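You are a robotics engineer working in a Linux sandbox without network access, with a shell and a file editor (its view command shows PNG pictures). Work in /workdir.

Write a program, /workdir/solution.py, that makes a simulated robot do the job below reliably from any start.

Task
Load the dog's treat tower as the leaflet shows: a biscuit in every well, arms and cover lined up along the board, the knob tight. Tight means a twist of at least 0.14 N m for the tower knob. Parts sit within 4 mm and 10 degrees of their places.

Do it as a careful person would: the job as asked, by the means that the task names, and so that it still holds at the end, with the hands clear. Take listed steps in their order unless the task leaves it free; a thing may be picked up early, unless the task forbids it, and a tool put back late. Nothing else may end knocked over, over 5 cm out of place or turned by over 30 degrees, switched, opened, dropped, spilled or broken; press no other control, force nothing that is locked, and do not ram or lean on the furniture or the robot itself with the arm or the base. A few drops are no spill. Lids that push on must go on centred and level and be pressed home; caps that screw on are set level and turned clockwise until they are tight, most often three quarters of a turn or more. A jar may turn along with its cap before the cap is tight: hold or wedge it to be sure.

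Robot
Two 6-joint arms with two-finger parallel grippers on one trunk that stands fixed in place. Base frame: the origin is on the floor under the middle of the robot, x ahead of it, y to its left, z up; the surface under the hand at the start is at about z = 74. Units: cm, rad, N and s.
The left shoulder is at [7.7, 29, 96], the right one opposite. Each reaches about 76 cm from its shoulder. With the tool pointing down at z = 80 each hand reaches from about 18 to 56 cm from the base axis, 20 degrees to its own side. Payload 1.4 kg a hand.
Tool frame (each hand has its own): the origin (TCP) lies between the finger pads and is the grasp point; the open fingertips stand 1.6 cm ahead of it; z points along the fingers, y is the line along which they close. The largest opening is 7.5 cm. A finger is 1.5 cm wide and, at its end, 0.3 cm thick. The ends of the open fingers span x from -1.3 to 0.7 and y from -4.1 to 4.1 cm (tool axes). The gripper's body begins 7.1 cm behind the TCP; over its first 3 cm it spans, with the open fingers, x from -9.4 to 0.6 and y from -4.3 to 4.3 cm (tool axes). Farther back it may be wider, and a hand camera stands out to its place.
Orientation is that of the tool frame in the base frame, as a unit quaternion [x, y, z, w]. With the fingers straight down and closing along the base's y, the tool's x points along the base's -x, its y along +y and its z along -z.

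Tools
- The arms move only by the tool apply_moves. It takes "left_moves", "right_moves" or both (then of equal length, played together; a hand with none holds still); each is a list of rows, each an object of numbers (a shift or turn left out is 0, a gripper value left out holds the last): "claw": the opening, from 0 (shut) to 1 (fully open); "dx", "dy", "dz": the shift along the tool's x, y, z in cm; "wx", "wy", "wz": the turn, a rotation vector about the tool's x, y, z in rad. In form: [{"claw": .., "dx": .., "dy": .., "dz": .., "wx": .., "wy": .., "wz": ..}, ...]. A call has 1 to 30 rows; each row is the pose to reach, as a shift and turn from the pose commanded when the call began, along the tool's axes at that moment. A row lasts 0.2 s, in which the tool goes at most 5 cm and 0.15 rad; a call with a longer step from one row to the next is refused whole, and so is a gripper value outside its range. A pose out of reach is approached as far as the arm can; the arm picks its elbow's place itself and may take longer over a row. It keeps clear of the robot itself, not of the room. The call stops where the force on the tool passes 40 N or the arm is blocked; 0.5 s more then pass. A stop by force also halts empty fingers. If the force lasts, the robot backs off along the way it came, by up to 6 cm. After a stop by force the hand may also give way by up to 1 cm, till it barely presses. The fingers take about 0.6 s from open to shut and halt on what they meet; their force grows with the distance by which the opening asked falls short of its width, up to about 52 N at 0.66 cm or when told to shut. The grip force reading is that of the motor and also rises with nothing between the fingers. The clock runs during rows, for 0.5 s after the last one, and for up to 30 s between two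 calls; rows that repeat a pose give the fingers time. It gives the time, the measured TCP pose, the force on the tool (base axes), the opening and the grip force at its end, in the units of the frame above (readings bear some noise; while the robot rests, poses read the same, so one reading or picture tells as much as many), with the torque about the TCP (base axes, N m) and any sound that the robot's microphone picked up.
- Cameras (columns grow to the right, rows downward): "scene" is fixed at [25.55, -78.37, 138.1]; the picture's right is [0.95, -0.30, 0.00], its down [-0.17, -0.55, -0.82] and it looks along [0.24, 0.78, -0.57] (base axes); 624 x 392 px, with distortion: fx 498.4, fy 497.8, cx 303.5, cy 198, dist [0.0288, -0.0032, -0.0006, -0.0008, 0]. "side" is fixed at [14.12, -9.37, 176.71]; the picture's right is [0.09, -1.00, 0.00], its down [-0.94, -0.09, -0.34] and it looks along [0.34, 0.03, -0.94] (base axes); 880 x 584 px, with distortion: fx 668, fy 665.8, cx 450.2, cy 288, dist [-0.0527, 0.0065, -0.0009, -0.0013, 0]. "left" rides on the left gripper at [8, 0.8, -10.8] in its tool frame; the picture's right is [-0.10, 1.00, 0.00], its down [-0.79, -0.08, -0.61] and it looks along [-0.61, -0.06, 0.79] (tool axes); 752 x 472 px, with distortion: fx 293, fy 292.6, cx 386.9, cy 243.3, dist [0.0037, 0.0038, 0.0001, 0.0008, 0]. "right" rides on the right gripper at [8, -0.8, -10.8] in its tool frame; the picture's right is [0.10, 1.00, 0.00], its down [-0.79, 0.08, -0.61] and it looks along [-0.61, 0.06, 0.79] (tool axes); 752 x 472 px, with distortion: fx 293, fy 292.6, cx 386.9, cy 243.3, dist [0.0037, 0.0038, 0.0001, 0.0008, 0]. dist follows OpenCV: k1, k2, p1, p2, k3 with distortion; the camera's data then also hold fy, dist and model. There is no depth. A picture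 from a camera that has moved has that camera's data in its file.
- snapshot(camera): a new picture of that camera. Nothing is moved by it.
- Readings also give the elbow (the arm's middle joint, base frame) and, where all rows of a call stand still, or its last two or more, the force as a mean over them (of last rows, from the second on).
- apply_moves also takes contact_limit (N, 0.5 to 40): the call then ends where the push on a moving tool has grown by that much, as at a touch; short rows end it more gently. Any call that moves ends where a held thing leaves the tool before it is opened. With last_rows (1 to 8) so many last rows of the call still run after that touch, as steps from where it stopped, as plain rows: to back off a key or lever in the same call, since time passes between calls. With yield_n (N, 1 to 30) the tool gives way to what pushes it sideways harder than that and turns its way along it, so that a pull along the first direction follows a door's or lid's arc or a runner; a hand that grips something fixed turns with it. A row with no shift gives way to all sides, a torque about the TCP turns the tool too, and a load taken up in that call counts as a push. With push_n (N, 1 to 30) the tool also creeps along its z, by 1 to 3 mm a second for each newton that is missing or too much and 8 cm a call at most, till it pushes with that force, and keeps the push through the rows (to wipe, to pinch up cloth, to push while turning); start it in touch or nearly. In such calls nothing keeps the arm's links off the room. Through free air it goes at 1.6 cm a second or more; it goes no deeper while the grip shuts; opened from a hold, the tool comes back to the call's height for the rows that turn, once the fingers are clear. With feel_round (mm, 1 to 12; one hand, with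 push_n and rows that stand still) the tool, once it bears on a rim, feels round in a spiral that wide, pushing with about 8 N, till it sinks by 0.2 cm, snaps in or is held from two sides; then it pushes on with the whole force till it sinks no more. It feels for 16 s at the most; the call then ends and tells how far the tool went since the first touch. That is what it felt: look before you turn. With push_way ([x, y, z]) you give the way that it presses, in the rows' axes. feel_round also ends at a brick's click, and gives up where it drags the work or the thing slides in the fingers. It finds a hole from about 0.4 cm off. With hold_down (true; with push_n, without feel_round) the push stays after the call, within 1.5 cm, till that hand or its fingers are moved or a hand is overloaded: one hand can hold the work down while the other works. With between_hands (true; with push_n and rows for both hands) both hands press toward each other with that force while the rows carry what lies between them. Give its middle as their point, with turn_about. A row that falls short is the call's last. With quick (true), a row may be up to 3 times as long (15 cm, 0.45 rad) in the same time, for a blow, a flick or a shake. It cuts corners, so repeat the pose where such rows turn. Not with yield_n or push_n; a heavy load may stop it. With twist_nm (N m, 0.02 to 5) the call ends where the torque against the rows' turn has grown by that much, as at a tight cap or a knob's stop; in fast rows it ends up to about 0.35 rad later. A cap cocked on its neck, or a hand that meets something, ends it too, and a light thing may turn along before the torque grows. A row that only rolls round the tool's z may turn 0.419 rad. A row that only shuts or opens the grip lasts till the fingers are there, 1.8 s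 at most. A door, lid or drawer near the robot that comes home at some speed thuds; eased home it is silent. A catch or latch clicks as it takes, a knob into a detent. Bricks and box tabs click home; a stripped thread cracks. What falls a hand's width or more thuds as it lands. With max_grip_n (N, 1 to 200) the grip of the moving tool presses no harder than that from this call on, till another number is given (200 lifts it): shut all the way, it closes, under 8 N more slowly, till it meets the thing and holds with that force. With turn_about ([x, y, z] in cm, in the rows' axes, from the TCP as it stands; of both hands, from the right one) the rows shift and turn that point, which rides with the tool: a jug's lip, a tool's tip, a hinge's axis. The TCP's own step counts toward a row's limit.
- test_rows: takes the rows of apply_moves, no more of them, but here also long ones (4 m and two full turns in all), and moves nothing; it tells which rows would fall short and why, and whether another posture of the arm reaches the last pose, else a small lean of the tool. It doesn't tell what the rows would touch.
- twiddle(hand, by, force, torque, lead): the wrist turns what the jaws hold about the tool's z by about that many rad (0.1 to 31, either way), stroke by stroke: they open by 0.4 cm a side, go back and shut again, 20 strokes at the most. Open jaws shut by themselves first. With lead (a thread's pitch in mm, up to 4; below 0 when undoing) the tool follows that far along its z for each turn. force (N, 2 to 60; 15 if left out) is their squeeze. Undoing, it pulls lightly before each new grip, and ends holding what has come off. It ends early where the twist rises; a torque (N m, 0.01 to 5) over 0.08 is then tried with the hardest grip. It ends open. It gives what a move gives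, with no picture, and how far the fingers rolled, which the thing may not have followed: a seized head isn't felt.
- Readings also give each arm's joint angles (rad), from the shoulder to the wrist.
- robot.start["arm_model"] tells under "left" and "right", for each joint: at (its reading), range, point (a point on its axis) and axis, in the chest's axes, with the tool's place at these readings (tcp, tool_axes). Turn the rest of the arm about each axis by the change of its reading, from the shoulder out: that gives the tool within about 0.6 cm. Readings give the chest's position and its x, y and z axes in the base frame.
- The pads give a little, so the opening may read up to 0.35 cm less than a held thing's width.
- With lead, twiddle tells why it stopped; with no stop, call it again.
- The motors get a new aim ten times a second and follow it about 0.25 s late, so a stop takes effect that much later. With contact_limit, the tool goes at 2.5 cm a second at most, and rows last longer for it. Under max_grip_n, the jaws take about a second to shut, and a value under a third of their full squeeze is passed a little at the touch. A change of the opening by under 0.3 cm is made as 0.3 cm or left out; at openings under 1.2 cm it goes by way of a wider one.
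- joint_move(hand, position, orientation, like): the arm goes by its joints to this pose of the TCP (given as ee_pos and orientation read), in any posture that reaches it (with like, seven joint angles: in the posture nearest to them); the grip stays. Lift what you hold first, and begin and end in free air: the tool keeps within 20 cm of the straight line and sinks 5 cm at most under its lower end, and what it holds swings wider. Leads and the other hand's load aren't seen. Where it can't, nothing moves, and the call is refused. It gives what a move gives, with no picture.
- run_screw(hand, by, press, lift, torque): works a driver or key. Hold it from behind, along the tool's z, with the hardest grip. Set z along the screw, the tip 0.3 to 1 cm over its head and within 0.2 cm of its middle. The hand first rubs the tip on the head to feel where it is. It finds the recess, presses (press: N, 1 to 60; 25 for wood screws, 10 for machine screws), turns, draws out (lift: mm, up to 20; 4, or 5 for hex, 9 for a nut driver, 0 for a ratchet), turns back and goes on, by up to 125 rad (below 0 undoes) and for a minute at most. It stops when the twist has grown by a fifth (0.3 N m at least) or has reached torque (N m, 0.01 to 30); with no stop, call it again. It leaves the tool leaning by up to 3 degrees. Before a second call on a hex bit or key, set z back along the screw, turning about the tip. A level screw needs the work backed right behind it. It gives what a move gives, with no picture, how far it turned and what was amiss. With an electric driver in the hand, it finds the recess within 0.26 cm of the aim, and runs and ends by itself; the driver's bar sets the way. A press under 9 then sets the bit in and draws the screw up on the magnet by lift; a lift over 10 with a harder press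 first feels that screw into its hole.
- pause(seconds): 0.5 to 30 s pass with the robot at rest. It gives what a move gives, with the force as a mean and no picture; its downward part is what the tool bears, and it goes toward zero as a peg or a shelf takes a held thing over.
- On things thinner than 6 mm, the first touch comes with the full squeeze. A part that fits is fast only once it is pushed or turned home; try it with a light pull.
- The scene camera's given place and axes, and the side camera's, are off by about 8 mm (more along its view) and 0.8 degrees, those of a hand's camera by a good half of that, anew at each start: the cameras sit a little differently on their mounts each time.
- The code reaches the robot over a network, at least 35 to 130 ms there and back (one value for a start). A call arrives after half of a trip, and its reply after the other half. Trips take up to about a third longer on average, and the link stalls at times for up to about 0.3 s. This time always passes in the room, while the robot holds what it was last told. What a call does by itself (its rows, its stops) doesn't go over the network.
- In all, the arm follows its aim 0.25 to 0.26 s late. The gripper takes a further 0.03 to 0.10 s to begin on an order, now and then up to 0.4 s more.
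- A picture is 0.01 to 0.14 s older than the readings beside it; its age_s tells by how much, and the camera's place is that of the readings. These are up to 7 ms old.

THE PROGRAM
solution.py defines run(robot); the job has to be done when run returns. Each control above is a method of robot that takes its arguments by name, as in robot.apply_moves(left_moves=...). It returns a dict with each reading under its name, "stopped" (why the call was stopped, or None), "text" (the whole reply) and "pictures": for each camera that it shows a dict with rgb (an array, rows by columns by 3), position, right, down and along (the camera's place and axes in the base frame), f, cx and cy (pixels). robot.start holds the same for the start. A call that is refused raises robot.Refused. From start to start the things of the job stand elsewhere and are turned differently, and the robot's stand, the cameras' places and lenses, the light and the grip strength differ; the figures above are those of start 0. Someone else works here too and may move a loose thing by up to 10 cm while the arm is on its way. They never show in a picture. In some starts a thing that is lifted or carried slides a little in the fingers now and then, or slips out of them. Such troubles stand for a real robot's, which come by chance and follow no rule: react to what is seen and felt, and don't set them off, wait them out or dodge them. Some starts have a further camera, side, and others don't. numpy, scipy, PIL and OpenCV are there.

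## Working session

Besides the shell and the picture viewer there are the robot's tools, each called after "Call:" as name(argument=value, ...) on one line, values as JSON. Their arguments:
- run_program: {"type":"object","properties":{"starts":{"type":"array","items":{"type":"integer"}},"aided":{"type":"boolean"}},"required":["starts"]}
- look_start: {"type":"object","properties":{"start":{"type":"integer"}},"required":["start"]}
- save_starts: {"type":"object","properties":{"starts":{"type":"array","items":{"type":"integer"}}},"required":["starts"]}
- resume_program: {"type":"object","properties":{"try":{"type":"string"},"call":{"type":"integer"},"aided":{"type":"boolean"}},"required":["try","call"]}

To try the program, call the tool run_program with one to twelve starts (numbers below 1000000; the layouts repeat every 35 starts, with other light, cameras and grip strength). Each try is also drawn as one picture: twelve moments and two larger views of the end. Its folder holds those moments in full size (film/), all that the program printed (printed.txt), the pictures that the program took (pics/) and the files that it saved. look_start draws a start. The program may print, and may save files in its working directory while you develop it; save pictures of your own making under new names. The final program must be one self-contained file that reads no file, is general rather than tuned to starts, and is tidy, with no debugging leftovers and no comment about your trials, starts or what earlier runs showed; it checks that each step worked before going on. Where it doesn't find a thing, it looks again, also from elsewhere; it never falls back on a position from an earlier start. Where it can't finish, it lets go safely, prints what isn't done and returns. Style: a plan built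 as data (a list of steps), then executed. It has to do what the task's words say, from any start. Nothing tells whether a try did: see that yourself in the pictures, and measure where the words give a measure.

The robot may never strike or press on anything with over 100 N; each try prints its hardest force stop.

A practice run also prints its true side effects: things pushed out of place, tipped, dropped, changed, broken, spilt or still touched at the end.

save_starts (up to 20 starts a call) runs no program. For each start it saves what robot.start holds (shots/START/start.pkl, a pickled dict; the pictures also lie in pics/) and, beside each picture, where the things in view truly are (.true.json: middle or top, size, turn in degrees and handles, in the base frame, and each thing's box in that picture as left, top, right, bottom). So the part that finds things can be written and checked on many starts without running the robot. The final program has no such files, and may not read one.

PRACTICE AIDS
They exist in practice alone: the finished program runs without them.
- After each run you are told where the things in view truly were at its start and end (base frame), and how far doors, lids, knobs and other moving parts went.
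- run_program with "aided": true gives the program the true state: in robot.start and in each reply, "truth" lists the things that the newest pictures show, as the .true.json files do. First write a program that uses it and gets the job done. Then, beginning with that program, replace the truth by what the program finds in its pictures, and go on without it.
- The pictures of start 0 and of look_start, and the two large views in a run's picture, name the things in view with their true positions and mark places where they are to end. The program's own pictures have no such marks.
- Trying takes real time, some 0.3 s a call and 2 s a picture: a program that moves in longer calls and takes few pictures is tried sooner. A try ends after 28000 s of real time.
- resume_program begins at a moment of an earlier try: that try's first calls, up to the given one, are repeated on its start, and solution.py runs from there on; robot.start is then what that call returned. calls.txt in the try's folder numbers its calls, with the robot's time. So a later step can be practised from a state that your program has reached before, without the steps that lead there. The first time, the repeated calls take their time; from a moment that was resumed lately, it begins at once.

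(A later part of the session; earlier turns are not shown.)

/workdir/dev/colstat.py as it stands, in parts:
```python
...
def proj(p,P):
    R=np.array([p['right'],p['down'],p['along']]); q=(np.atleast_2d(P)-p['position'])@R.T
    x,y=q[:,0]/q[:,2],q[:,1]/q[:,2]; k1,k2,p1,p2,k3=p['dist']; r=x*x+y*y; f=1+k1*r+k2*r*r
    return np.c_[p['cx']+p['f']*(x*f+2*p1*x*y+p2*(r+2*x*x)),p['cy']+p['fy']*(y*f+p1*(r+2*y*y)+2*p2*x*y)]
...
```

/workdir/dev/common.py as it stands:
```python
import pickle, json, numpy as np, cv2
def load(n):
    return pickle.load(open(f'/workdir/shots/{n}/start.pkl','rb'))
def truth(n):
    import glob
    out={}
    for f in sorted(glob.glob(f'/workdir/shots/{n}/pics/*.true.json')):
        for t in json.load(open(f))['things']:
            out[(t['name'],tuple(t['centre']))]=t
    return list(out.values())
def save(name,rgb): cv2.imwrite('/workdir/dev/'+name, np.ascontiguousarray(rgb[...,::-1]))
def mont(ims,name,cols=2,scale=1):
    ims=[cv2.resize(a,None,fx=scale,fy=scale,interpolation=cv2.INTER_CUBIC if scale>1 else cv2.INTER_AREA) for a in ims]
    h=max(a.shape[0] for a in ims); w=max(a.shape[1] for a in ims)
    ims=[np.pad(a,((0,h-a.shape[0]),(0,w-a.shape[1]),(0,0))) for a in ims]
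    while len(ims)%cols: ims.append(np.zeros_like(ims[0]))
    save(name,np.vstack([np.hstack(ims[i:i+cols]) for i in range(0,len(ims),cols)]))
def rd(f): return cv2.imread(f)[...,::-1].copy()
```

```bash
mkdir -p /workdir/src; cd /workdir/src; cat > a_head.py <<'E'
"""Loads the dog's treat tower: arm, two biscuits (three times), cover, knob."""
import cv2
import numpy as np
from scipy.spatial import ConvexHull
from scipy.spatial.transform import Rotation

# ---------------------------------------------------------------- sizes (cm)
TABLE = 74.0
BOARD_L, BOARD_W, BOARD_H, BOARD_CORNER = 28.0, 17.0, 3.0, 2.4
POST_R, POST_H, STUD_R, STUD_TOP = 0.8, 11.6, 0.4, 12.9
END_R, WAIST, WELL_AT, WELL_R, WELL_DEPTH, HOLE_R = 2.9, 4.2, 6.85, 1.95, 1.8, 0.87
ARM_H, COVER_H = 2.4, 1.4
BISCUIT_R, BISCUIT_H = 1.5, 1.5
KNOB_R, KNOB_H, KNOB_SIDES = 2.0, 2.4, 12
FULL_GAP = 7.5
UP = np.array([0.0, 0.0, 1.0])


# ---------------------------------------------------------------- poses
def turn(v):
    return cv2.Rodrigues(np.asarray(v, float))[0]


def turn_vector(R):
    return Rotation.from_matrix(R).as_rotvec()


def pose(p=(0, 0, 0), R=np.eye(3)):
    T = np.eye(4)
    T[:3, :3], T[:3, 3] = R, p
    return T


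def flat(x, y, z, yaw=0.0):
    return pose((x, y, z), turn(UP * yaw))


def inverse(T):
    return pose(-T[:3, :3].T @ T[:3, 3], T[:3, :3].T)


def carry(T, points):
    return np.asarray(points, float) @ T[:3, :3].T + T[:3, 3]


def yaw_of(T):
    return np.arctan2(T[1, 0], T[0, 0])


def wrap(angle, period=2 * np.pi):
    return (angle + period / 2) % period - period / 2


def heading(yaw):
    return np.array([np.cos(yaw), np.sin(yaw), 0.0])


def length(v):
    return float(np.linalg.norm(v))


def twist(T, target):
    """The shift and the turn, in base axes, that lead from one pose to another."""
    return np.r_[target[:3, 3] - T[:3, 3], turn_vector(target[:3, :3] @ T[:3, :3].T)]


def twisted(T, step):
    return pose(T[:3, 3] + step[:3], turn(step[3:]) @ T[:3, :3])


def shifted(T, shift):
    return pose(T[:3, 3] + shift, T[:3, :3])


def tool_pose(p, yaw, tilt):
    """Fingers down, closing level, and swung by tilt toward the heading yaw."""
    return pose(p, turn(UP * yaw) @ turn([0, -tilt, 0]) @ np.diag([-1.0, 1.0, -1.0]))


E
cat > b_shapes.py <<'E'
# ---------------------------------------------------------------- shapes
class Solid:
    """A convex body: its faces, and points along its edges that may lie on its outline."""

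    def __init__(self, corners, spacing=0.45):
        self.corners = corners = np.asarray(corners, float)
        hull = ConvexHull(corners)
        self.planes = np.unique(hull.equations.round(6), axis=0)
        self.middle = (corners.min(0) + corners.max(0)) / 2
        self.radius = np.linalg.norm(corners - self.middle, axis=1).max()
        rows = []
        for face, others in enumerate(hull.neighbors):
            for k, other in enumerate(others):
                one, two = hull.equations[face], hull.equations[other]
                if other > face and one[:3] @ two[:3] < 0.99999:
                    a, b = corners[np.delete(hull.simplices[face], k)]
                    n = int(np.ceil(length(b - a) / spacing))
                    rows += [np.r_[a + (b - a) * (i + 0.5) / n, (b - a) / n, one[:3], two[:3]] for i in range(n)]
        self.points, self.steps, self.face_a, self.face_b = np.split(np.array(rows), 4, axis=1)

    def outline(self, eye):
        """Points, edge steps and outward directions of the outline as seen from eye."""
        sight = eye - self.points
        on = (sight * self.face_a).sum(1) * (sight * self.face_b).sum(1) < 0
        return self.points[on], self.steps[on], (self.face_a + self.face_b)[on]

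    def entry(self, eye, points, grow=0.0):
        """Where each ray from eye enters the body (1 is at its point; inf is a miss)."""
        rays = points - eye
        out = np.full(len(points), np.inf)
        near = (np.linalg.norm(np.cross(rays, self.middle - eye), axis=1)
                < (self.radius + 2 * grow + 0.1) * np.linalg.norm(rays, axis=1))
        if near.any():
            room = grow - self.planes[:, 3] - self.planes[:, :3] @ eye
            rate = rays[near] @ self.planes[:, :3].T
            rate[np.abs(rate) < 1e-9] = 1e-9
            at = room / rate
            first = np.where(rate < 0, at, 0).max(1)
            last = np.where(rate > 0, at, np.inf).min(1)
            out[near] = np.where(first < last, first, np.inf)
        return out

    def distance(self, points):
        return (points @ self.planes[:, :3].T + self.planes[:, 3]).max(1)


def circle(radius, sides=32, x=0.0):
    a = np.arange(sides) * 2 * np.pi / sides
    return np.c_[x + radius * np.cos(a), radius * np.sin(a)]


def rounded_rectangle(half_x, half_y, corner):
    a = np.linspace(0, np.pi / 2, 7)
    quarter = np.c_[half_x - corner + corner * np.cos(a), half_y - corner + corner * np.sin(a)]
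    return np.vstack([quarter * (i, j) for i in (1, -1) for j in (1, -1)])


def prism(outline, low, high, bevel):
    """An upright prism with bevelled rims; outline(inset) gives its corners."""
    rings = [(bevel, low), (0, low + bevel), (0, high - bevel), (bevel, high)]
    return Solid(np.vstack([np.c_[outline(i), np.full(len(outline(i)), z)] for i, z in rings]))


def box(xs, ys, zs):
    return Solid([(x, y, z) for x in xs for y in ys for z in zs], spacing=2.0)


class Shape:
    """Convex bodies, and round holes (x, radius) in the top face."""

    def __init__(self, solids, height, holes=()):
        self.solids, self.height, self.holes = solids, height, holes

    def hole_rims(self, eye):
        """Points, edge steps and directions into the hole, for what shows of each dark opening."""
        for x, radius in self.holes if eye[2] > self.height + 1 else ():
            centre = np.array([x, 0, 0])
            way = np.c_[circle(1.0, 24), np.zeros(24)]
            rings = [(radius + HOLE_BEVEL, self.height), (radius, self.height - HOLE_BEVEL)]
            for (r, z), (r_other, z_other) in (rings, rings[::-1]):
                points = centre + way * r + UP * z
                through = eye + (points - eye) * (z_other - eye[2]) / (z - eye[2])
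                on = np.linalg.norm((through - centre)[:, :2], axis=1) < r_other
                yield points[on], np.cross(UP, way[on]) * r * np.pi / 12, -way[on]


HOLE_BEVEL = 0.1
ARM_BEVEL, BOARD_BEVEL = 0.06, 0.15


def swivel_shape(height, wells):
    def waist(inset):
        return np.array([(x, y * (WAIST / 2 - inset)) for x in (-WELL_AT, WELL_AT) for y in (-1, 1)])

    ends = [prism(lambda inset, x=x: circle(END_R - inset, x=x), 0, height, ARM_BEVEL) for x in (-WELL_AT, WELL_AT)]
    holes = [(0, HOLE_R)] + [(x, WELL_R) for x in (-WELL_AT, WELL_AT) if wells]
    return Shape(ends + [prism(waist, 0, height, ARM_BEVEL)], height, holes)


def make_shapes():
    return {
        "arm": swivel_shape(ARM_H, True),
        "cover": swivel_shape(COVER_H, False),
        "biscuit": Shape([prism(lambda i: circle(BISCUIT_R - i, 24), 0, BISCUIT_H, 0.1)], BISCUIT_H),
        "knob": Shape([prism(lambda i: circle(KNOB_R - i, KNOB_SIDES), 0, KNOB_H, 0.04)], KNOB_H),
        "board": Shape([prism(lambda i: rounded_rectangle(BOARD_L / 2 - i, BOARD_W / 2 - i, BOARD_CORNER - i),
                              0, BOARD_H, BOARD_BEVEL)], BOARD_H),
        "post": Shape([prism(lambda i: circle(POST_R - i, 24), BOARD_H - 0.3, POST_H, 0.25),
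                       prism(lambda i: circle(STUD_R - i, 16), POST_H - 0.2, STUD_TOP, 0.08)], STUD_TOP),
    }


SHAPES = make_shapes()

# A finger's sections: z, far x, near x, and its inner and outer face from the pad's plane.
FINGER = [(1.6, -0.1, 0.7, 0.0, 0.15), (-0.7, -1.6, 0.7, 0.02, 0.62), (-4.7, -4.5, 0.7, 0.25, 2.35),
          (-5.7, -5.0, 0.7, 0.3, 2.35)]


def finger_shape(side):
    def section(z, far, near, inner, outer):
        return [(x, side * y, z) for x in (far, near) for y in (inner, outer)]

    return Shape([Solid(section(*a) + section(*b), 0.25) for a, b in zip(FINGER, FINGER[1:])], 0.0)


FINGERS = {side: finger_shape(side) for side in (-1, 1)}
PALM = Shape([box((-9.4, 0.7), (-6.2, 6.2), (-7.1, -5.7)), box((-9.4, 0.7), (-4.6, 4.6), (-20.0, -7.1))], 0.0)


E
cat > c_vision.py <<'E'
# ---------------------------------------------------------------- vision
class Body:
    """A pose, given in its parent's frame, and how far a fit may move it along its own six axes."""

    def __init__(self, name, local, shape=None, colour=None, parent=None, doubt=0.0):
        self.name, self.local, self.shape, self.colour, self.parent = name, local, shape, colour, parent
        self.doubt = np.zeros(6) + doubt
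        self.support = self.seen = 0.0

    @property
    def pose(self):
        return self.local if self.parent is None else self.parent.pose @ self.local

    @property
    def place(self):
        return self.pose[:3, 3]

    def chain(self):
        return [self] + (self.parent.chain() if self.parent else [])


# Hue and its spread (degrees), and the range of saturation, of each colour.
COLOURS = {"blue": (215, 22, 0.25, 1.0), "green": (115, 32, 0.22, 1.0), "yellow": (45, 8, 0.7, 1.0),
           "white": (40, 40, 0.0, 0.42), "red": (5, 13, 0.5, 1.0), "biscuit": (28, 7, 0.5, 0.85),
           "wood": (32, 8, 0.42, 0.78)}


def likeness(rgb, colour):
    """How well each colour fits a named one, from 0 to 1."""
    hsv = cv2.cvtColor(np.ascontiguousarray(rgb, np.float32).reshape(1, -1, 3), cv2.COLOR_RGB2HSV)
    hue, saturation, value = np.moveaxis(hsv.reshape(rgb.shape), -1, 0)
    if colour == "dark":
        return np.clip((0.6 - value) / 0.15, 0, 1) * np.clip((0.75 - saturation) / 0.3, 0, 1)
    if colour == "steel":
        return np.clip((0.65 - saturation) / 0.3, 0.1, 1)
    middle, spread, low, high = COLOURS[colour]
    off = np.maximum(low - saturation, saturation - high).clip(0) / 0.08
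    tint = np.abs(wrap(hue - middle, 360)) / spread * (np.clip(saturation / 0.25, 0, 1) if low == 0 else 1)
    return np.exp(-0.5 * tint ** 4 - 0.5 * off ** 2) * np.clip(value / 0.08, 0, 1)


class View:
    """A picture and the camera that took it."""

    def __init__(self, picture, camera):
        self.rgb = cv2.GaussianBlur(picture["rgb"].astype(np.float32) / 255, (0, 0), 0.7)
        self.focus = np.array([picture["f"], picture.get("fy", picture["f"])])
        self.centre = np.array([picture["cx"], picture["cy"]]) + PIXEL_OFFSET
        self.dist = picture.get("dist", np.zeros(5))
        self.size = np.array(self.rgb.shape[1::-1])
        self.camera = camera

    def project(self, points):
        """Pixels of points in the base frame, and whether they lie in the picture."""
        q = carry(inverse(self.camera.pose), points)
        x, y = (q[:, :2] / np.maximum(q[:, 2:], 0.1)).clip(-2, 2).T
        k1, k2, p1, p2, k3 = self.dist
        r = x * x + y * y
        radial = 1 + r * (k1 + r * (k2 + r * k3))
        pixels = np.c_[x * radial + 2 * p1 * x * y + p2 * (r + 2 * x * x),
                       y * radial + p1 * (r + 2 * y * y) + 2 * p2 * x * y] * self.focus + self.centre
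        return pixels, (q[:, 2] > 1.5) & (pixels > 3).all(1) & (pixels < self.size - 4).all(1)

    def slopes(self, points):
        """How the pixels change with the points: one 2 x 3 matrix each."""
        R = self.camera.pose[:3, :3]
        q = (points - self.camera.place) @ R
        S = np.zeros((len(q), 2, 3))
        S[:, 0, 0] = S[:, 1, 1] = 1
        S[:, :, 2] = -q[:, :2] / q[:, 2:]
        return (S * self.focus[:, None] / q[:, 2, None, None]) @ R.T

    def colours(self, pixels):
        pixels = pixels.astype(np.float32)
        return cv2.remap(self.rgb, pixels[..., 0], pixels[..., 1], cv2.INTER_LINEAR, borderMode=cv2.BORDER_REPLICATE)

    def hidden(self, points, bodies, grow=0.0):
        """Which points have one of the bodies in front of them."""
        out = np.zeros(len(points), bool)
        for body in bodies:
            back = inverse(body.pose)
            eye, local = carry(back, self.camera.place), carry(back, points)
            for solid in body.shape.solids:
                out |= solid.entry(eye, local, grow if body.colour in ("dark", None) else -0.03) < 0.995
        return out


PIXEL_OFFSET = -0.5


def camera_pose(picture):
    axes = np.c_[picture["right"], picture["down"], picture["along"]]
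    return pose(picture["position"], Rotation.from_matrix(axes).as_matrix())


class Edges:
    """The visible outline of one body in one view, and the picture's edges across it."""
    STEP = 0.5

    def __init__(self, view, body, others, reach):
        self.view, self.body = view, body
        T = body.pose
        eye = carry(inverse(T), view.camera.place)
        groups = []
        for solid in body.shape.solids:
            points, steps, outward = solid.outline(eye)
            free = np.ones(len(points), bool)
            for other in body.shape.solids:
                if other is not solid:
                    free &= np.isinf(other.entry(eye, points, -0.005))
            groups.append(np.c_[points, steps, outward, np.zeros(len(points))][free])
        groups += [np.c_[np.hstack(rim), np.ones(len(rim[0]))] for rim in body.shape.hole_rims(eye)]
        rows = np.vstack(groups)
        rows = rows[view.project(carry(T, rows[:, :3]))[1]]
        rows = rows[~view.hidden(carry(T, rows[:, :3]), others, 0.12)]
        self.points, self.rim = rows[:, :3], rows[:, 9] > 0
        self.count = len(rows)
        if self.count:
            world = carry(T, self.points)
            S = view.slopes(world)
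            along = np.einsum("nij,nj->ni", S, rows[:, 3:6] @ T[:3, :3].T)
            size = np.linalg.norm(along, axis=1) + 1e-9
            normal = np.c_[along[:, 1], -along[:, 0]] / size[:, None]
            outward = np.einsum("nij,nj->ni", S, rows[:, 6:9] @ T[:3, :3].T)
            self.normal = normal * np.where((normal * outward).sum(1) < 0, -1, 1)[:, None]
            self.weight = np.minimum(size, 6.0) / 6.0
            self.origin = view.project(world)[0]
            self.offsets = np.arange(-reach, reach + 0.1, self.STEP)
            self.score = self.edge_score(reach)

    def edge_score(self, reach):
        """Along each normal: how much the picture looks like the body's edge, and where that edge lies."""
        pad = 6
        along = np.arange(-reach - pad * self.STEP, reach + pad * self.STEP + 0.1, self.STEP)
        rgb = self.view.colours(self.origin[:, None] + self.normal[:, None] * along[None, :, None])
        like = likeness(rgb, self.body.colour)
        n = len(self.offsets)

        def at(values, k):
            return values[:, pad + k:pad + k + n]

        level = np.maximum(at(rgb, -4), at(rgb, 4)).max(2) + 0.05
        change = np.linalg.norm(at(rgb, 1) - at(rgb, -1), axis=2)
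        contrast = np.linalg.norm(at(rgb, 3) - at(rgb, -3), axis=2) / level
        darker = (at(rgb, -4) - at(rgb, 4)).max(2) / level
        inside, outside = at(like, -5), at(like, 5)
        if self.body.colour in ("dark", "white"):
            sign = -1 if self.body.colour == "dark" else 1
            outside = outside * np.clip(1 - sign * (at(rgb, -5) - at(rgb, 5)).mean(2) / level / 0.2, 0, 1)
        kind = np.where(self.rim[:, None], np.clip(darker / 0.2, 0, 1) * (0.3 + 0.7 * inside),
                        (0.05 + 0.95 * inside) * (1 - 0.8 * outside))
        before, after = np.roll(change, 1, 1), np.roll(change, -1, 1)
        peak = (change >= before) & (change > after)
        peak[:, [0, -1]] = False
        bend = np.minimum(before - 2 * change + after, -1e-9)
        self.where = self.offsets + self.STEP * (0.5 * (before - after) / bend).clip(-0.5, 0.5)
        return peak * kind * np.clip((contrast - 0.03) / 0.15, 0, 1)

    def misses(self, width):
        """For each point: how far its likeliest edge lies, and how much that edge counts."""
        world = carry(self.body.pose, self.points)
        moved = ((self.view.project(world)[0] - self.origin) * self.normal).sum(1)
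        apart = self.where - moved[:, None]
        worth = self.score / (1 + (apart / width) ** 2) ** 2
        best = worth.argmax(1)
        rows = np.arange(self.count)
        return world, apart[rows, best], worth[rows, best] * self.weight


def outlines(views, bodies, blockers, reach):
    found = [Edges(view, body, [b for b in blockers if b is not body], reach) for view in views for body in bodies]
    return [edges for edges in found if edges.count >= 4]


def rough_turn(view, sets, start, reach):
    """Turns the camera by the shift of the picture that puts most outline points on edges."""
    sets = [e for e in sets if e.view is view and view.camera not in e.body.chain()]
    if not sets:
        return
    grid = np.arange(-reach, reach + 0.1, 2.0)
    shifts = np.stack(np.meshgrid(grid, grid), -1).reshape(-1, 2)
    total = np.zeros(len(shifts))
    for e in sets:
        wide = cv2.GaussianBlur(cv2.dilate(e.score.astype(np.float32), np.ones((1, 9), np.uint8)), (9, 1), 3)
        index = ((e.normal @ shifts.T - e.offsets[0]) / e.STEP).round().astype(int).clip(0, len(e.offsets) - 1)
        total += e.weight @ np.take_along_axis(wide, index, 1) / np.sqrt(e.weight.sum() + 5)
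    du, dv = shifts[(total * (1 - 0.3 * (shifts ** 2).sum(1) / reach ** 2)).argmax()] / view.focus
    view.camera.local = view.camera.local @ pose(R=turn([dv, -du, 0]))


def fit(views, bodies, blockers=(), reach=12):
    """Moves cameras and bodies, each within its doubt, until the outlines lie on the pictures' edges."""
    blockers = list(bodies) + list(blockers)
    nodes = list({id(n): n for b in list(bodies) + [v.camera for v in views] for n in b.chain() if n.doubt.any()}.values())
    slot = {id(n): slice(6 * i, 6 * i + 6) for i, n in enumerate(nodes)}
    start = [n.local for n in nodes]
    stiffness = np.concatenate([1 / np.maximum(n.doubt, 1e-5) ** 2 for n in nodes])
    if reach > 12:
        sets = outlines(views, bodies, blockers, reach)
        for view in views:
            if view.camera.doubt[3] * view.focus[0] > 2:
                rough_turn(view, sets, start, reach)
    for stage, widths in ((min(reach, 18), (12, 9, 7, 5)), (9, (5, 4, 3, 2.2)), (4, (2, 1.5, 1.2, 1.2))):
        if stage > reach:
            continue
        sets = outlines(views, bodies, blockers, stage)
        for width in widths:
            H = np.diag(stiffness)
            away = [inverse(a) @ n.local for a, n in zip(start, nodes)]
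            g = -stiffness * np.concatenate([np.r_[d[:3, 3], turn_vector(d[:3, :3])] for d in away])
            for e in sets:
                world, miss, weight = e.misses(width)
                pull = np.einsum("ni,nij->nj", e.normal, e.view.slopes(world))
                J = np.zeros((e.count, len(g)))
                for sign, chain in ((1, e.body.chain()), (-1, e.view.camera.chain())):
                    for node in chain:
                        if id(node) in slot:
                            T = node.pose
                            J[:, slot[id(node)]] += sign * np.c_[pull @ T[:3, :3],
                                                                 np.cross(world - T[:3, 3], pull) @ T[:3, :3]]
                weight = weight / (0.7 * width) ** 2
                H += J.T @ (J * weight[:, None])
                g += J.T @ (miss * weight)
            step = np.linalg.solve(H, g)
            for node in nodes:
                s = step[slot[id(node)]]
                node.local = node.local @ pose(s[:3], turn(s[3:]))
    for body in bodies:
        own = [e for e in sets if e.body is body]
        body.seen = sum(e.weight.sum() for e in own)
        body.support = sum(e.misses(2.0)[2].sum() for e in own) / (body.seen + 1e-9)
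    return sets


E
cd ../dev; cat > vis.py <<'E'
from common import *
import glob
for f in sorted(glob.glob('/workdir/src/[a-y]_*.py')): exec(compile(open(f).read(),f,'exec'))
np.set_printoptions(precision=2,suppress=True,linewidth=170)
def draw(view,sets,scale=2):
    im=cv2.resize((view.rgb.clip(0,1)**0.8*255).astype(np.uint8),None,fx=scale,fy=scale,interpolation=cv2.INTER_CUBIC)
    for e in sets:
        if e.view is not view: continue
        w,m,wt=e.misses(2.0); u=view.project(w)[0]
        for p,q in zip(u,wt/e.weight):
            cv2.circle(im,tuple(((p+.5)*scale*8-4).astype(int)),10,(0,255,0) if q>0.4 else (255,255,0) if q>0.15 else (255,0,255),-1,cv2.LINE_AA,3)
    return im
def ee(r,h): return pose(r[h+'_ee_pos'],Rotation.from_quat(r[h+'_orientation']).as_matrix())
def nominal_mount(h):
    s=1 if h=='left' else -1
    return pose((8.0,0.72*s,-10.72),Rotation.from_matrix(np.array([[-0.097*s,0.995,0],[-0.787,-0.077*s,-0.612],[-0.609,-0.059*s,0.791]]).T).as_matrix())
def finger_bodies(parent,gap):
    return [Body('finger',pose((0,s*gap/2,0)),FINGERS[s],'dark',parent) for s in(-1,1)]
def true_bodies(T):
    out=[]
    for t in T:
        k=t['name'].split()[0]; P=flat(*t['centre'][:2],t['foot_top_z'][0],np.radians(t['yaw']))
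        if 'board' in t['name']:
            b=Body('board',P,SHAPES['board'],'wood'); out+=[b,Body('post',pose(),SHAPES['post'],'steel',b)]
        elif k in('blue','green','yellow'): out.append(Body(k,P,SHAPES['arm'],k))
        elif k=='white': out.append(Body(k,P,SHAPES['cover'],k))
        elif k=='dog': out.append(Body('biscuit',P,SHAPES['biscuit'],'biscuit'))
        elif k=='tower': out.append(Body('knob',P,SHAPES['knob'],'red'))
    return out
def logviews(f):
    L=pickle.load(open(f,'rb')); last=None
    for t,r in L:
        if 'left_ee_pos' in r: last=r
        for c,p in r.get('pictures',{}).items(): yield t,c,p,last
E
cat > t1.py <<'E'
from vis import *
import time
ims=[]
for t,c,p,r in list(logviews('/workdir/runs/005_start0/log.pkl')):
    B=true_bodies(truth(0))
    cam=Body('cam',camera_pose(p),doubt=[1,1,1,.06,.06,.06]); T0=cam.local
    tool=Body('tool',inverse(nominal_mount(c)),parent=cam,doubt=[.4,.4,.4,.01,.01,.01])
    v=View(p,cam); F=finger_bodies(tool,7.5); palm=Body('palm',pose(),PALM,None,tool)
    t0=time.time()
    s1=fit([v],F,[palm],reach=18); tool.doubt*=0
    sets=fit([v],B,F+[palm],reach=36)
    d=twist(T0,cam.local)
    print(t,c,'%.2fs'%(time.time()-t0),d[:3],np.degrees(d[3:]),'mount',twist(nominal_mount(c),inverse(tool.local))[:3],[(b.name[:2],round(b.support,2)) for b in B+F if b.seen>5 and b.name!='biscuit'])
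    ims.append(draw(v,sets+s1))
mont([ims[i] for i in (3,6,9,15)],'a.png',2,0.62)
E
python3 t1.py | sed 's/np.float64//g'
```

```text
snap knob right 0.23s [ 0.5  -0.87  1.  ] [-1.07  0.78  3.16] mount [ 0.22  0.52 -0.62] [('bl', (0.31)), ('gr', (0.78)), ('kn', (0.76)), ('fi', (0.62)), ('fi', (0.55))]
snap knob2 right 0.25s [ 0.69 -0.09  1.12] [-3.25  1.54  3.19] mount [ 0.41  0.48 -1.05] [('bl', (0.58)), ('gr', (0.72)), ('kn', (0.73)), ('fi', (0.52)), ('fi', (0.53))]
snap bisc right 0.25s [ 0.83 -0.03  1.24] [-2.98  2.35  2.97] mount [ 0.27  0.51 -0.83] [('bl', (0.62)), ('ye', (0.15)), ('gr', (0.48)), ('wh', (0.81)), ('kn', (0.62)), ('fi', (0.4)), ('fi', (0.5))]
snap up right 0.32s [0.29 0.17 0.85] [-2.82  2.96  2.89] mount [ 0.31  0.51 -1.  ] [('bo', (0.65)), ('po', (0.25)), ('bl', (0.7)), ('ye', (0.61)), ('gr', (0.73)), ('wh', (0.73)), ('fi', (0.46)), ('fi', (0.58))]
snap blue1 right 0.28s [0.04 0.46 0.91] [-2.56  3.03  2.74] mount [ 0.22  0.52 -0.81] [('bo', (0.23)), ('po', (0.07)), ('bl', (0.68)), ('gr', (0.71)), ('fi', (0.38)), ('fi', (0.49))]
snap blue2 right 0.25s [-0.16  0.55  0.83] [-3.03  3.63  2.43] mount [ 0.04  0.45 -0.42] [('bo', (0.28)), ('po', (0.05)), ('bl', (0.53)), ('gr', (0.64)), ('fi', (0.38)), ('fi', (0.47))]
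snap blue3 right 0.28s [-0.21  0.14  0.31] [-3.01  2.71  1.32] mount [ 0.16  0.49 -0.54] [('bo', (0.03)), ('po', (0.06)), ('bl', (0.55)), ('gr', (0.68)), ('fi', (0.49)), ('fi', (0.39))]
snap blue4 right 0.20s [-0.16  0.55  0.63] [-3.86  3.97  1.63] mount [ 0.34  0.54 -0.93] [('bo', (0.56)), ('bl', (0.52)), ('gr', (0.47)), ('fi', (0.64)), ('fi', (0.55))]
snap up right 0.25s [-0.3  -0.09  0.34] [-3.8   2.52  1.97] mount [ 0.29  0.51 -0.83] [('bo', (0.75)), ('po', (0.27)), ('bl', (0.58)), ('ye', (0.71)), ('gr', (0.59)), ('wh', (0.76)), ('fi', (0.63)), ('fi', (0.58))]
snap post right 0.23s [-0.33 -0.37 -0.1 ] [-4.48  1.78  1.76] mount [ 0.23  0.51 -0.59] [('bo', (0.72)), ('po', (0.17)), ('ye', (0.79)), ('wh', (0.84)), ('fi', (0.62)), ('fi', (0.58))]
snap post right 0.20s [0.72 0.1  0.83] [ 0.07  4.3  -0.54] mount [ 0.23  0.5  -0.64] [('bo', (0.0)), ('po', (0.08)), ('ye', (0.06)), ('wh', (0.13)), ('fi', (0.6)), ('fi', (0.58))]
snap post right 0.22s [ 0.2  -0.48 -0.3 ] [-4.19  2.85  1.72] mount [ 0.22  0.51 -0.68] [('bo', (0.68)), ('po', (0.04)), ('bl', (0.01)), ('ye', (0.7)), ('wh', (0.77)), ('fi', (0.62)), ('fi', (0.57))]
snap post right 0.28s [-0.37 -0.39 -0.14] [-4.39  2.2   1.16] mount [ 0.26  0.48 -0.7 ] [('bo', (0.68)), ('po', (0.24)), ('bl', (0.04)), ('ye', (0.73)), ('wh', (0.82)), ('fi', (0.62)), ('fi', (0.58))]
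snap post right 0.39s [-0.33 -0.12  0.04] [-4.07  1.97  1.87] mount [ 0.27  0.52 -0.67] [('bo', (0.74)), ('po', (0.24)), ('bl', (0.21)), ('ye', (0.83)), ('gr', (0.13)), ('wh', (0.86)), ('fi', (0.63)), ('fi', (0.59))]
snap cover left 0.35s [ 0.86 -0.48 -0.35] [ 2.11  2.26 -0.84] mount [-0.23 -0.32  0.06] [('bo', (0.63)), ('po', (0.3)), ('bl', (0.17)), ('ye', (0.72)), ('gr', (0.31)), ('wh', (0.8)), ('fi', (0.49)), ('fi', (0.48))]
snap cover left 0.15s [ 0.85 -0.73 -0.26] [ 2.46  2.52 -0.24] mount [-0.21 -0.31 -0.09] [('bo', (0.47)), ('ye', (0.55)), ('wh', (0.61)), ('fi', (0.55)), ('fi', (0.53))]
snap cover left 0.22s [ 0.73 -0.33 -0.17] [ 2.14  2.87 -0.11] mount [-0.22 -0.33 -0.05] [('bo', (0.26)), ('ye', (0.62)), ('wh', (0.42)), ('fi', (0.52)), ('fi', (0.6))]
snap yellow left 0.21s [ 0.79 -0.87  0.09] [2.29 3.56 0.08] mount [-0.23 -0.32 -0.03] [('bo', (0.55)), ('ye', (0.6)), ('wh', (0.48)), ('fi', (0.55)), ('fi', (0.63))]
snap up left 0.28s [ 0.76 -0.84  0.09] [ 2.18  2.76 -0.05] mount [-0.25 -0.32 -0.03] [('bo', (0.5)), ('po', (0.32)), ('bl', (0.7)), ('ye', (0.64)), ('gr', (0.58)), ('wh', (0.71)), ('fi', (0.6)), ('fi', (0.66))]
snap post left 0.23s [ 0.68 -0.34 -0.38] [2.56 2.38 0.11] mount [-0.25 -0.34  0.07] [('bo', (0.58)), ('po', (0.22)), ('bl', (0.66)), ('gr', (0.6)), ('fi', (0.53)), ('fi', (0.64))]
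```

View /workdir/dev/a.png

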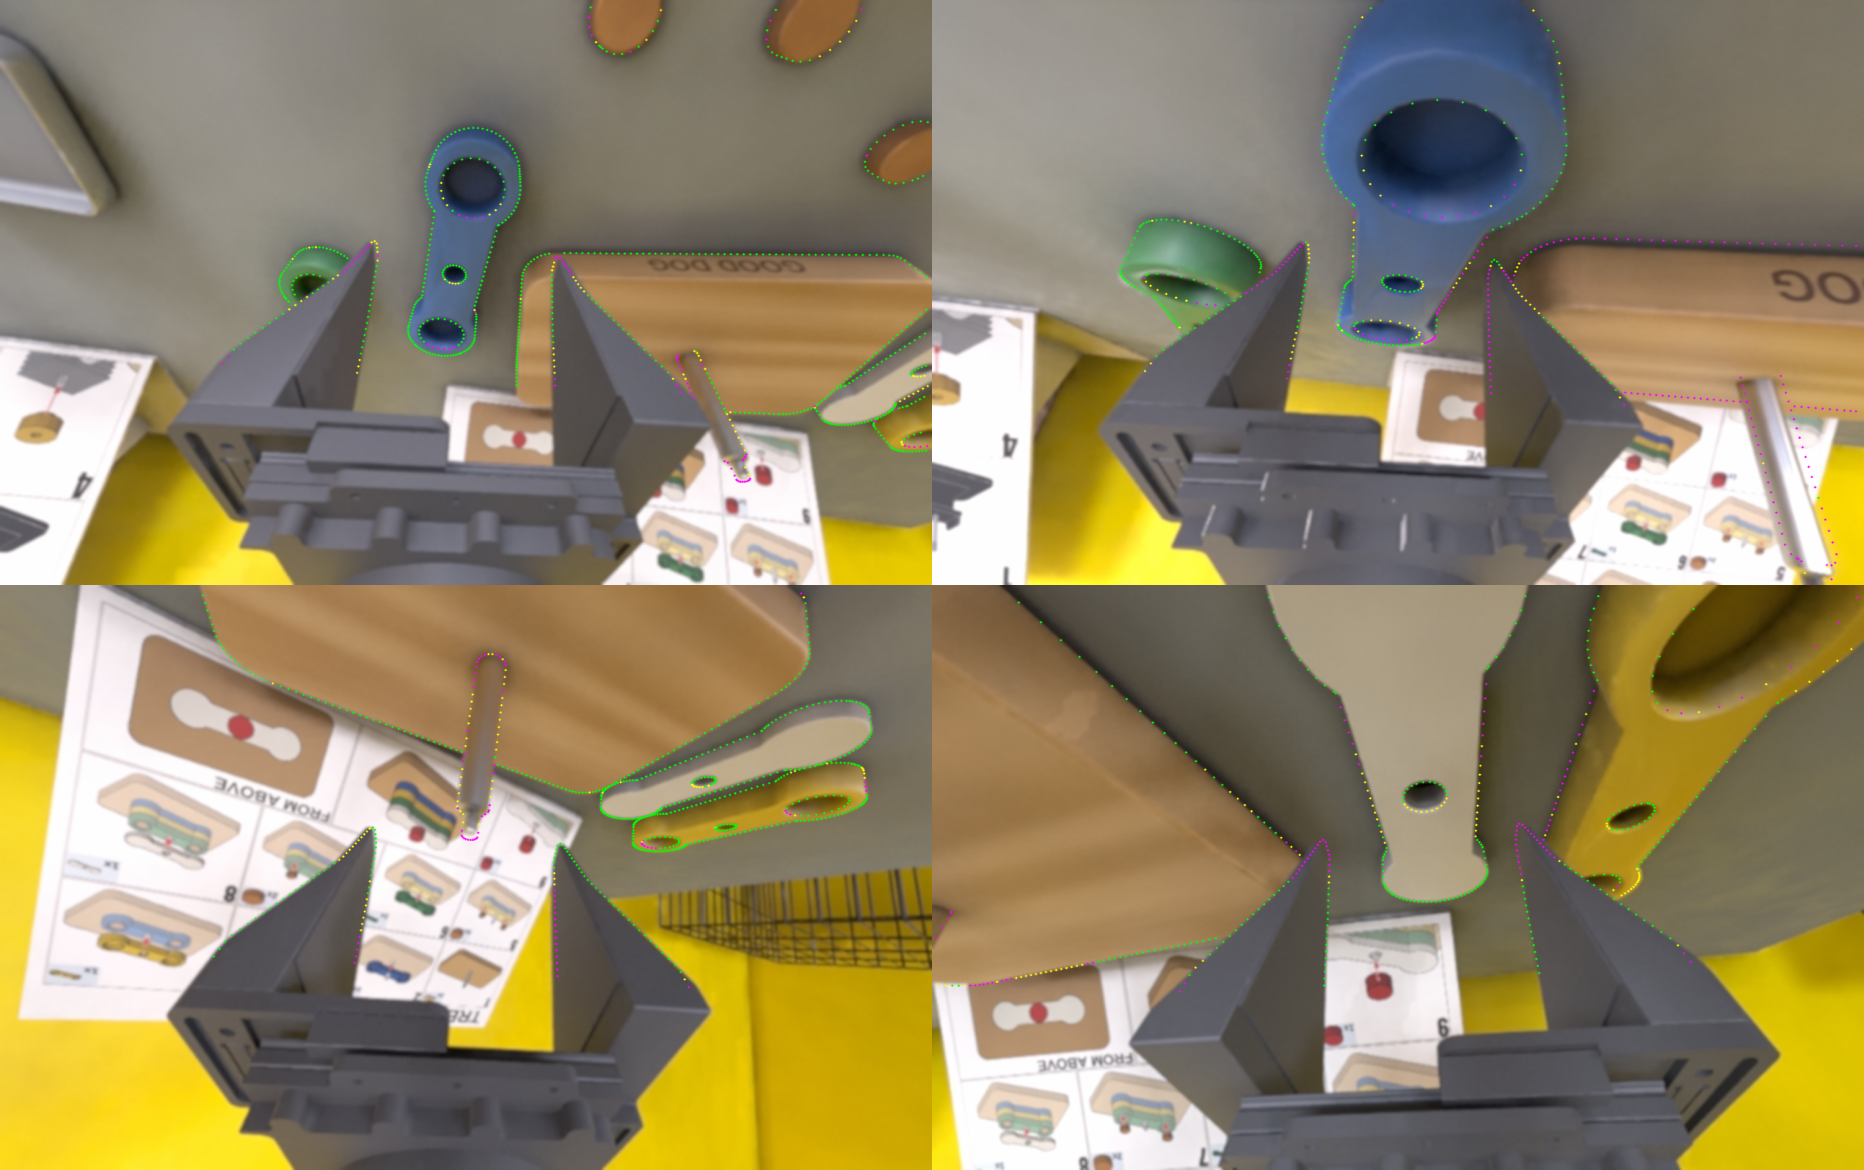

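```bash
cd /workdir/dev; cat > shapefit.py <<'E'
import vis
from vis import *
from scipy.spatial import cKDTree
def joint(items,get,put,rebuild,names,iters=5,sig=0.3,h=0.02):
    """items: (view,bodies,blockers)"""
    p0=np.array([get(n) for n in names]); nodes={}
    for v,B,K in items:
        for b in B+[v.camera]:
            for n in b.chain():
                if n.doubt.any(): nodes[id(n)]=n
    nodes=list(nodes.values()); slot={id(n):slice(6*i,6*i+6) for i,n in enumerate(nodes)}; N=6*len(nodes); M=len(names)
    start=[getattr(n,'prior',n.local) for n in nodes]
    st=np.r_[np.concatenate([1/np.maximum(n.doubt,1e-5)**2 for n in nodes]),np.ones(M)/sig**2]
    for it in range(iters):
        width=[3,2.5,2,1.5][it] if it<4 else 1.2
        rebuild(); sets=[(e,B+K) for v,B,K in items for e in outlines([v],B,B+K,6)]
        base=[e.misses(width) for e,_ in sets]
        Jp=[np.zeros((e.count,M)) for e,_ in sets]
        for k,nm in enumerate(names):
            x=get(nm); put(nm,x+h); rebuild()
            for (e,_),J in zip(sets,Jp):
                if not relevant(nm,e.body): continue
                T=e.body.pose; eye=carry(inverse(T),e.view.camera.place)
                for rim in (False,True):
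                    m=e.rim==rim
                    if not m.any(): continue
                    if rim: P=np.vstack([r[0] for r in e.body.shape.hole_rims(eye)])
                    else: P=np.vstack([s.outline(eye)[0] for s in e.body.shape.solids])
                    d,i=cKDTree(P).query(e.points[m])
                    J[m,k]=((e.view.project(carry(T,P[i]))[0]-e.origin[m])*e.normal[m]).sum(1)/h*(d<0.25)
            put(nm,x)
        rebuild()
        H=np.diag(st); away=[inverse(a)@n.local for a,n in zip(start,nodes)]
        g=-st*np.r_[np.concatenate([np.r_[d[:3,3],turn_vector(d[:3,:3])] for d in away]),np.array([get(n) for n in names])-p0]
        tot=0;cnt=0;r2=0
        for (e,_),(world,miss,w),J2 in zip(sets,base,Jp):
            J2=J2.clip(-80,80)
            pull=np.einsum("ni,nij->nj",e.normal,e.view.slopes(world)); J=np.zeros((e.count,N+M)); J[:,N:]=J2
            for sign,ch in((1,e.body.chain()),(-1,e.view.camera.chain())):
                for n in ch:
                    if id(n) in slot:
                        T=n.pose; J[:,slot[id(n)]]+=sign*np.c_[pull@T[:3,:3],np.cross(world-T[:3,3],pull)@T[:3,:3]]
            tot+=w.sum();cnt+=e.weight.sum();r2+=(w*miss**2).sum()
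            w=w/(0.7*width)**2; u=np.flatnonzero(np.abs(J).sum(0)); Ju=J[:,u]
            H[np.ix_(u,u)]+=Ju.T@(Ju*w[:,None]); g[u]+=Ju.T@(miss*w)
        s=np.linalg.solve(H,g)
        for n in nodes: d=s[slot[id(n)]]; n.local=n.local@pose(d[:3],turn(d[3:]))
        for nm,d in zip(names,s[N:]): put(nm,get(nm)+np.clip(d,-.15,.15))
        print(it,'support %.3f rms %.2f'%(tot/cnt,np.sqrt(r2/tot)),flush=True)
    rebuild()
    print({str(n):round(float(get(n)),3) for n in names})
def relevant(nm,b): return True
E
cat > t2.py <<'E'
from shapefit import *
import vis
items=[];allb=[]
for n,fs in ((0,['005_start0','007_start0','007_start35']),(4,['007_start4'])):
  B=[b for b in true_bodies(truth(n)) if not(n==4 and b.name=='knob')]; allb+=B
  for f in fs:
    for t,c,p,r in logviews(f'/workdir/runs/{f}/log.pkl'):
        if c not in('left','right') or t.split()[-1] in('wall','fing','g1','g2','g3'): continue
        cam=Body('cam',camera_pose(p),doubt=[1,1,1,.06,.06,.06])
        tool=Body('tool',inverse(nominal_mount(c)),parent=cam,doubt=[.4,.4,.4,.01,.01,.01])
        v=View(p,cam); F=finger_bodies(tool,7.5); palm=Body('palm',pose(),PALM,None,tool)
        fit([v],F,[palm],reach=18); tool.doubt*=0
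        fit([v],B,F+[palm],reach=36)
        if sum(b.seen*b.support for b in B)/sum(b.seen for b in B)>0.4: items.append((v,B,F+[palm]))
print(len(items))
for b in allb:
    if b.name!='post': b.doubt[:]=[.05,.05,0,0,0,.006]
    b.key={'blue':'arm','green':'arm','yellow':'arm','white':'cover'}.get(b.name,b.name)
def rebuild():
    S=vis.make_shapes()
    for b in allb: b.shape=S[b.key]
names='BOARD_L BOARD_W BOARD_H BOARD_CORNER BOARD_BEVEL POST_R POST_H STUD_R STUD_TOP END_R WAIST WELL_AT WELL_R HOLE_R HOLE_BEVEL ARM_BEVEL ARM_H COVER_H BISCUIT_R BISCUIT_H KNOB_R KNOB_H'.split()
joint(items,lambda n:getattr(vis,n),lambda n,x:setattr(vis,n,x),rebuild,names,iters=7,h=0.004)
E
time python3 t2.py
```

```text
82
0 support 0.719 rms 0.80
1 support 0.759 rms 0.54
2 support 0.754 rms 0.43
3 support 0.726 rms 0.36
4 support 0.697 rms 0.33
5 support 0.698 rms 0.33
6 support 0.698 rms 0.33
{'BOARD_L': 28.034, 'BOARD_W': 17.026, 'BOARD_H': 3.312, 'BOARD_CORNER': 2.229, 'BOARD_BEVEL': 0.345, 'POST_R': 0.78, 'POST_H': 11.645, 'STUD_R': 0.371, 'STUD_TOP': 12.834, 'END_R': 2.939, 'WAIST': 4.026, 'WELL_AT': 6.8, 'WELL_R': 1.982, 'HOLE_R': 0.805, 'HOLE_BEVEL': 0.072, 'ARM_BEVEL': 0.079, 'ARM_H': 2.369, 'COVER_H': 1.382, 'BISCUIT_R': 1.492, 'BISCUIT_H': 1.426, 'KNOB_R': 1.967, 'KNOB_H': 2.348}
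real	1m37.927s
user	1m45.290s
sys	0m0.660s
```

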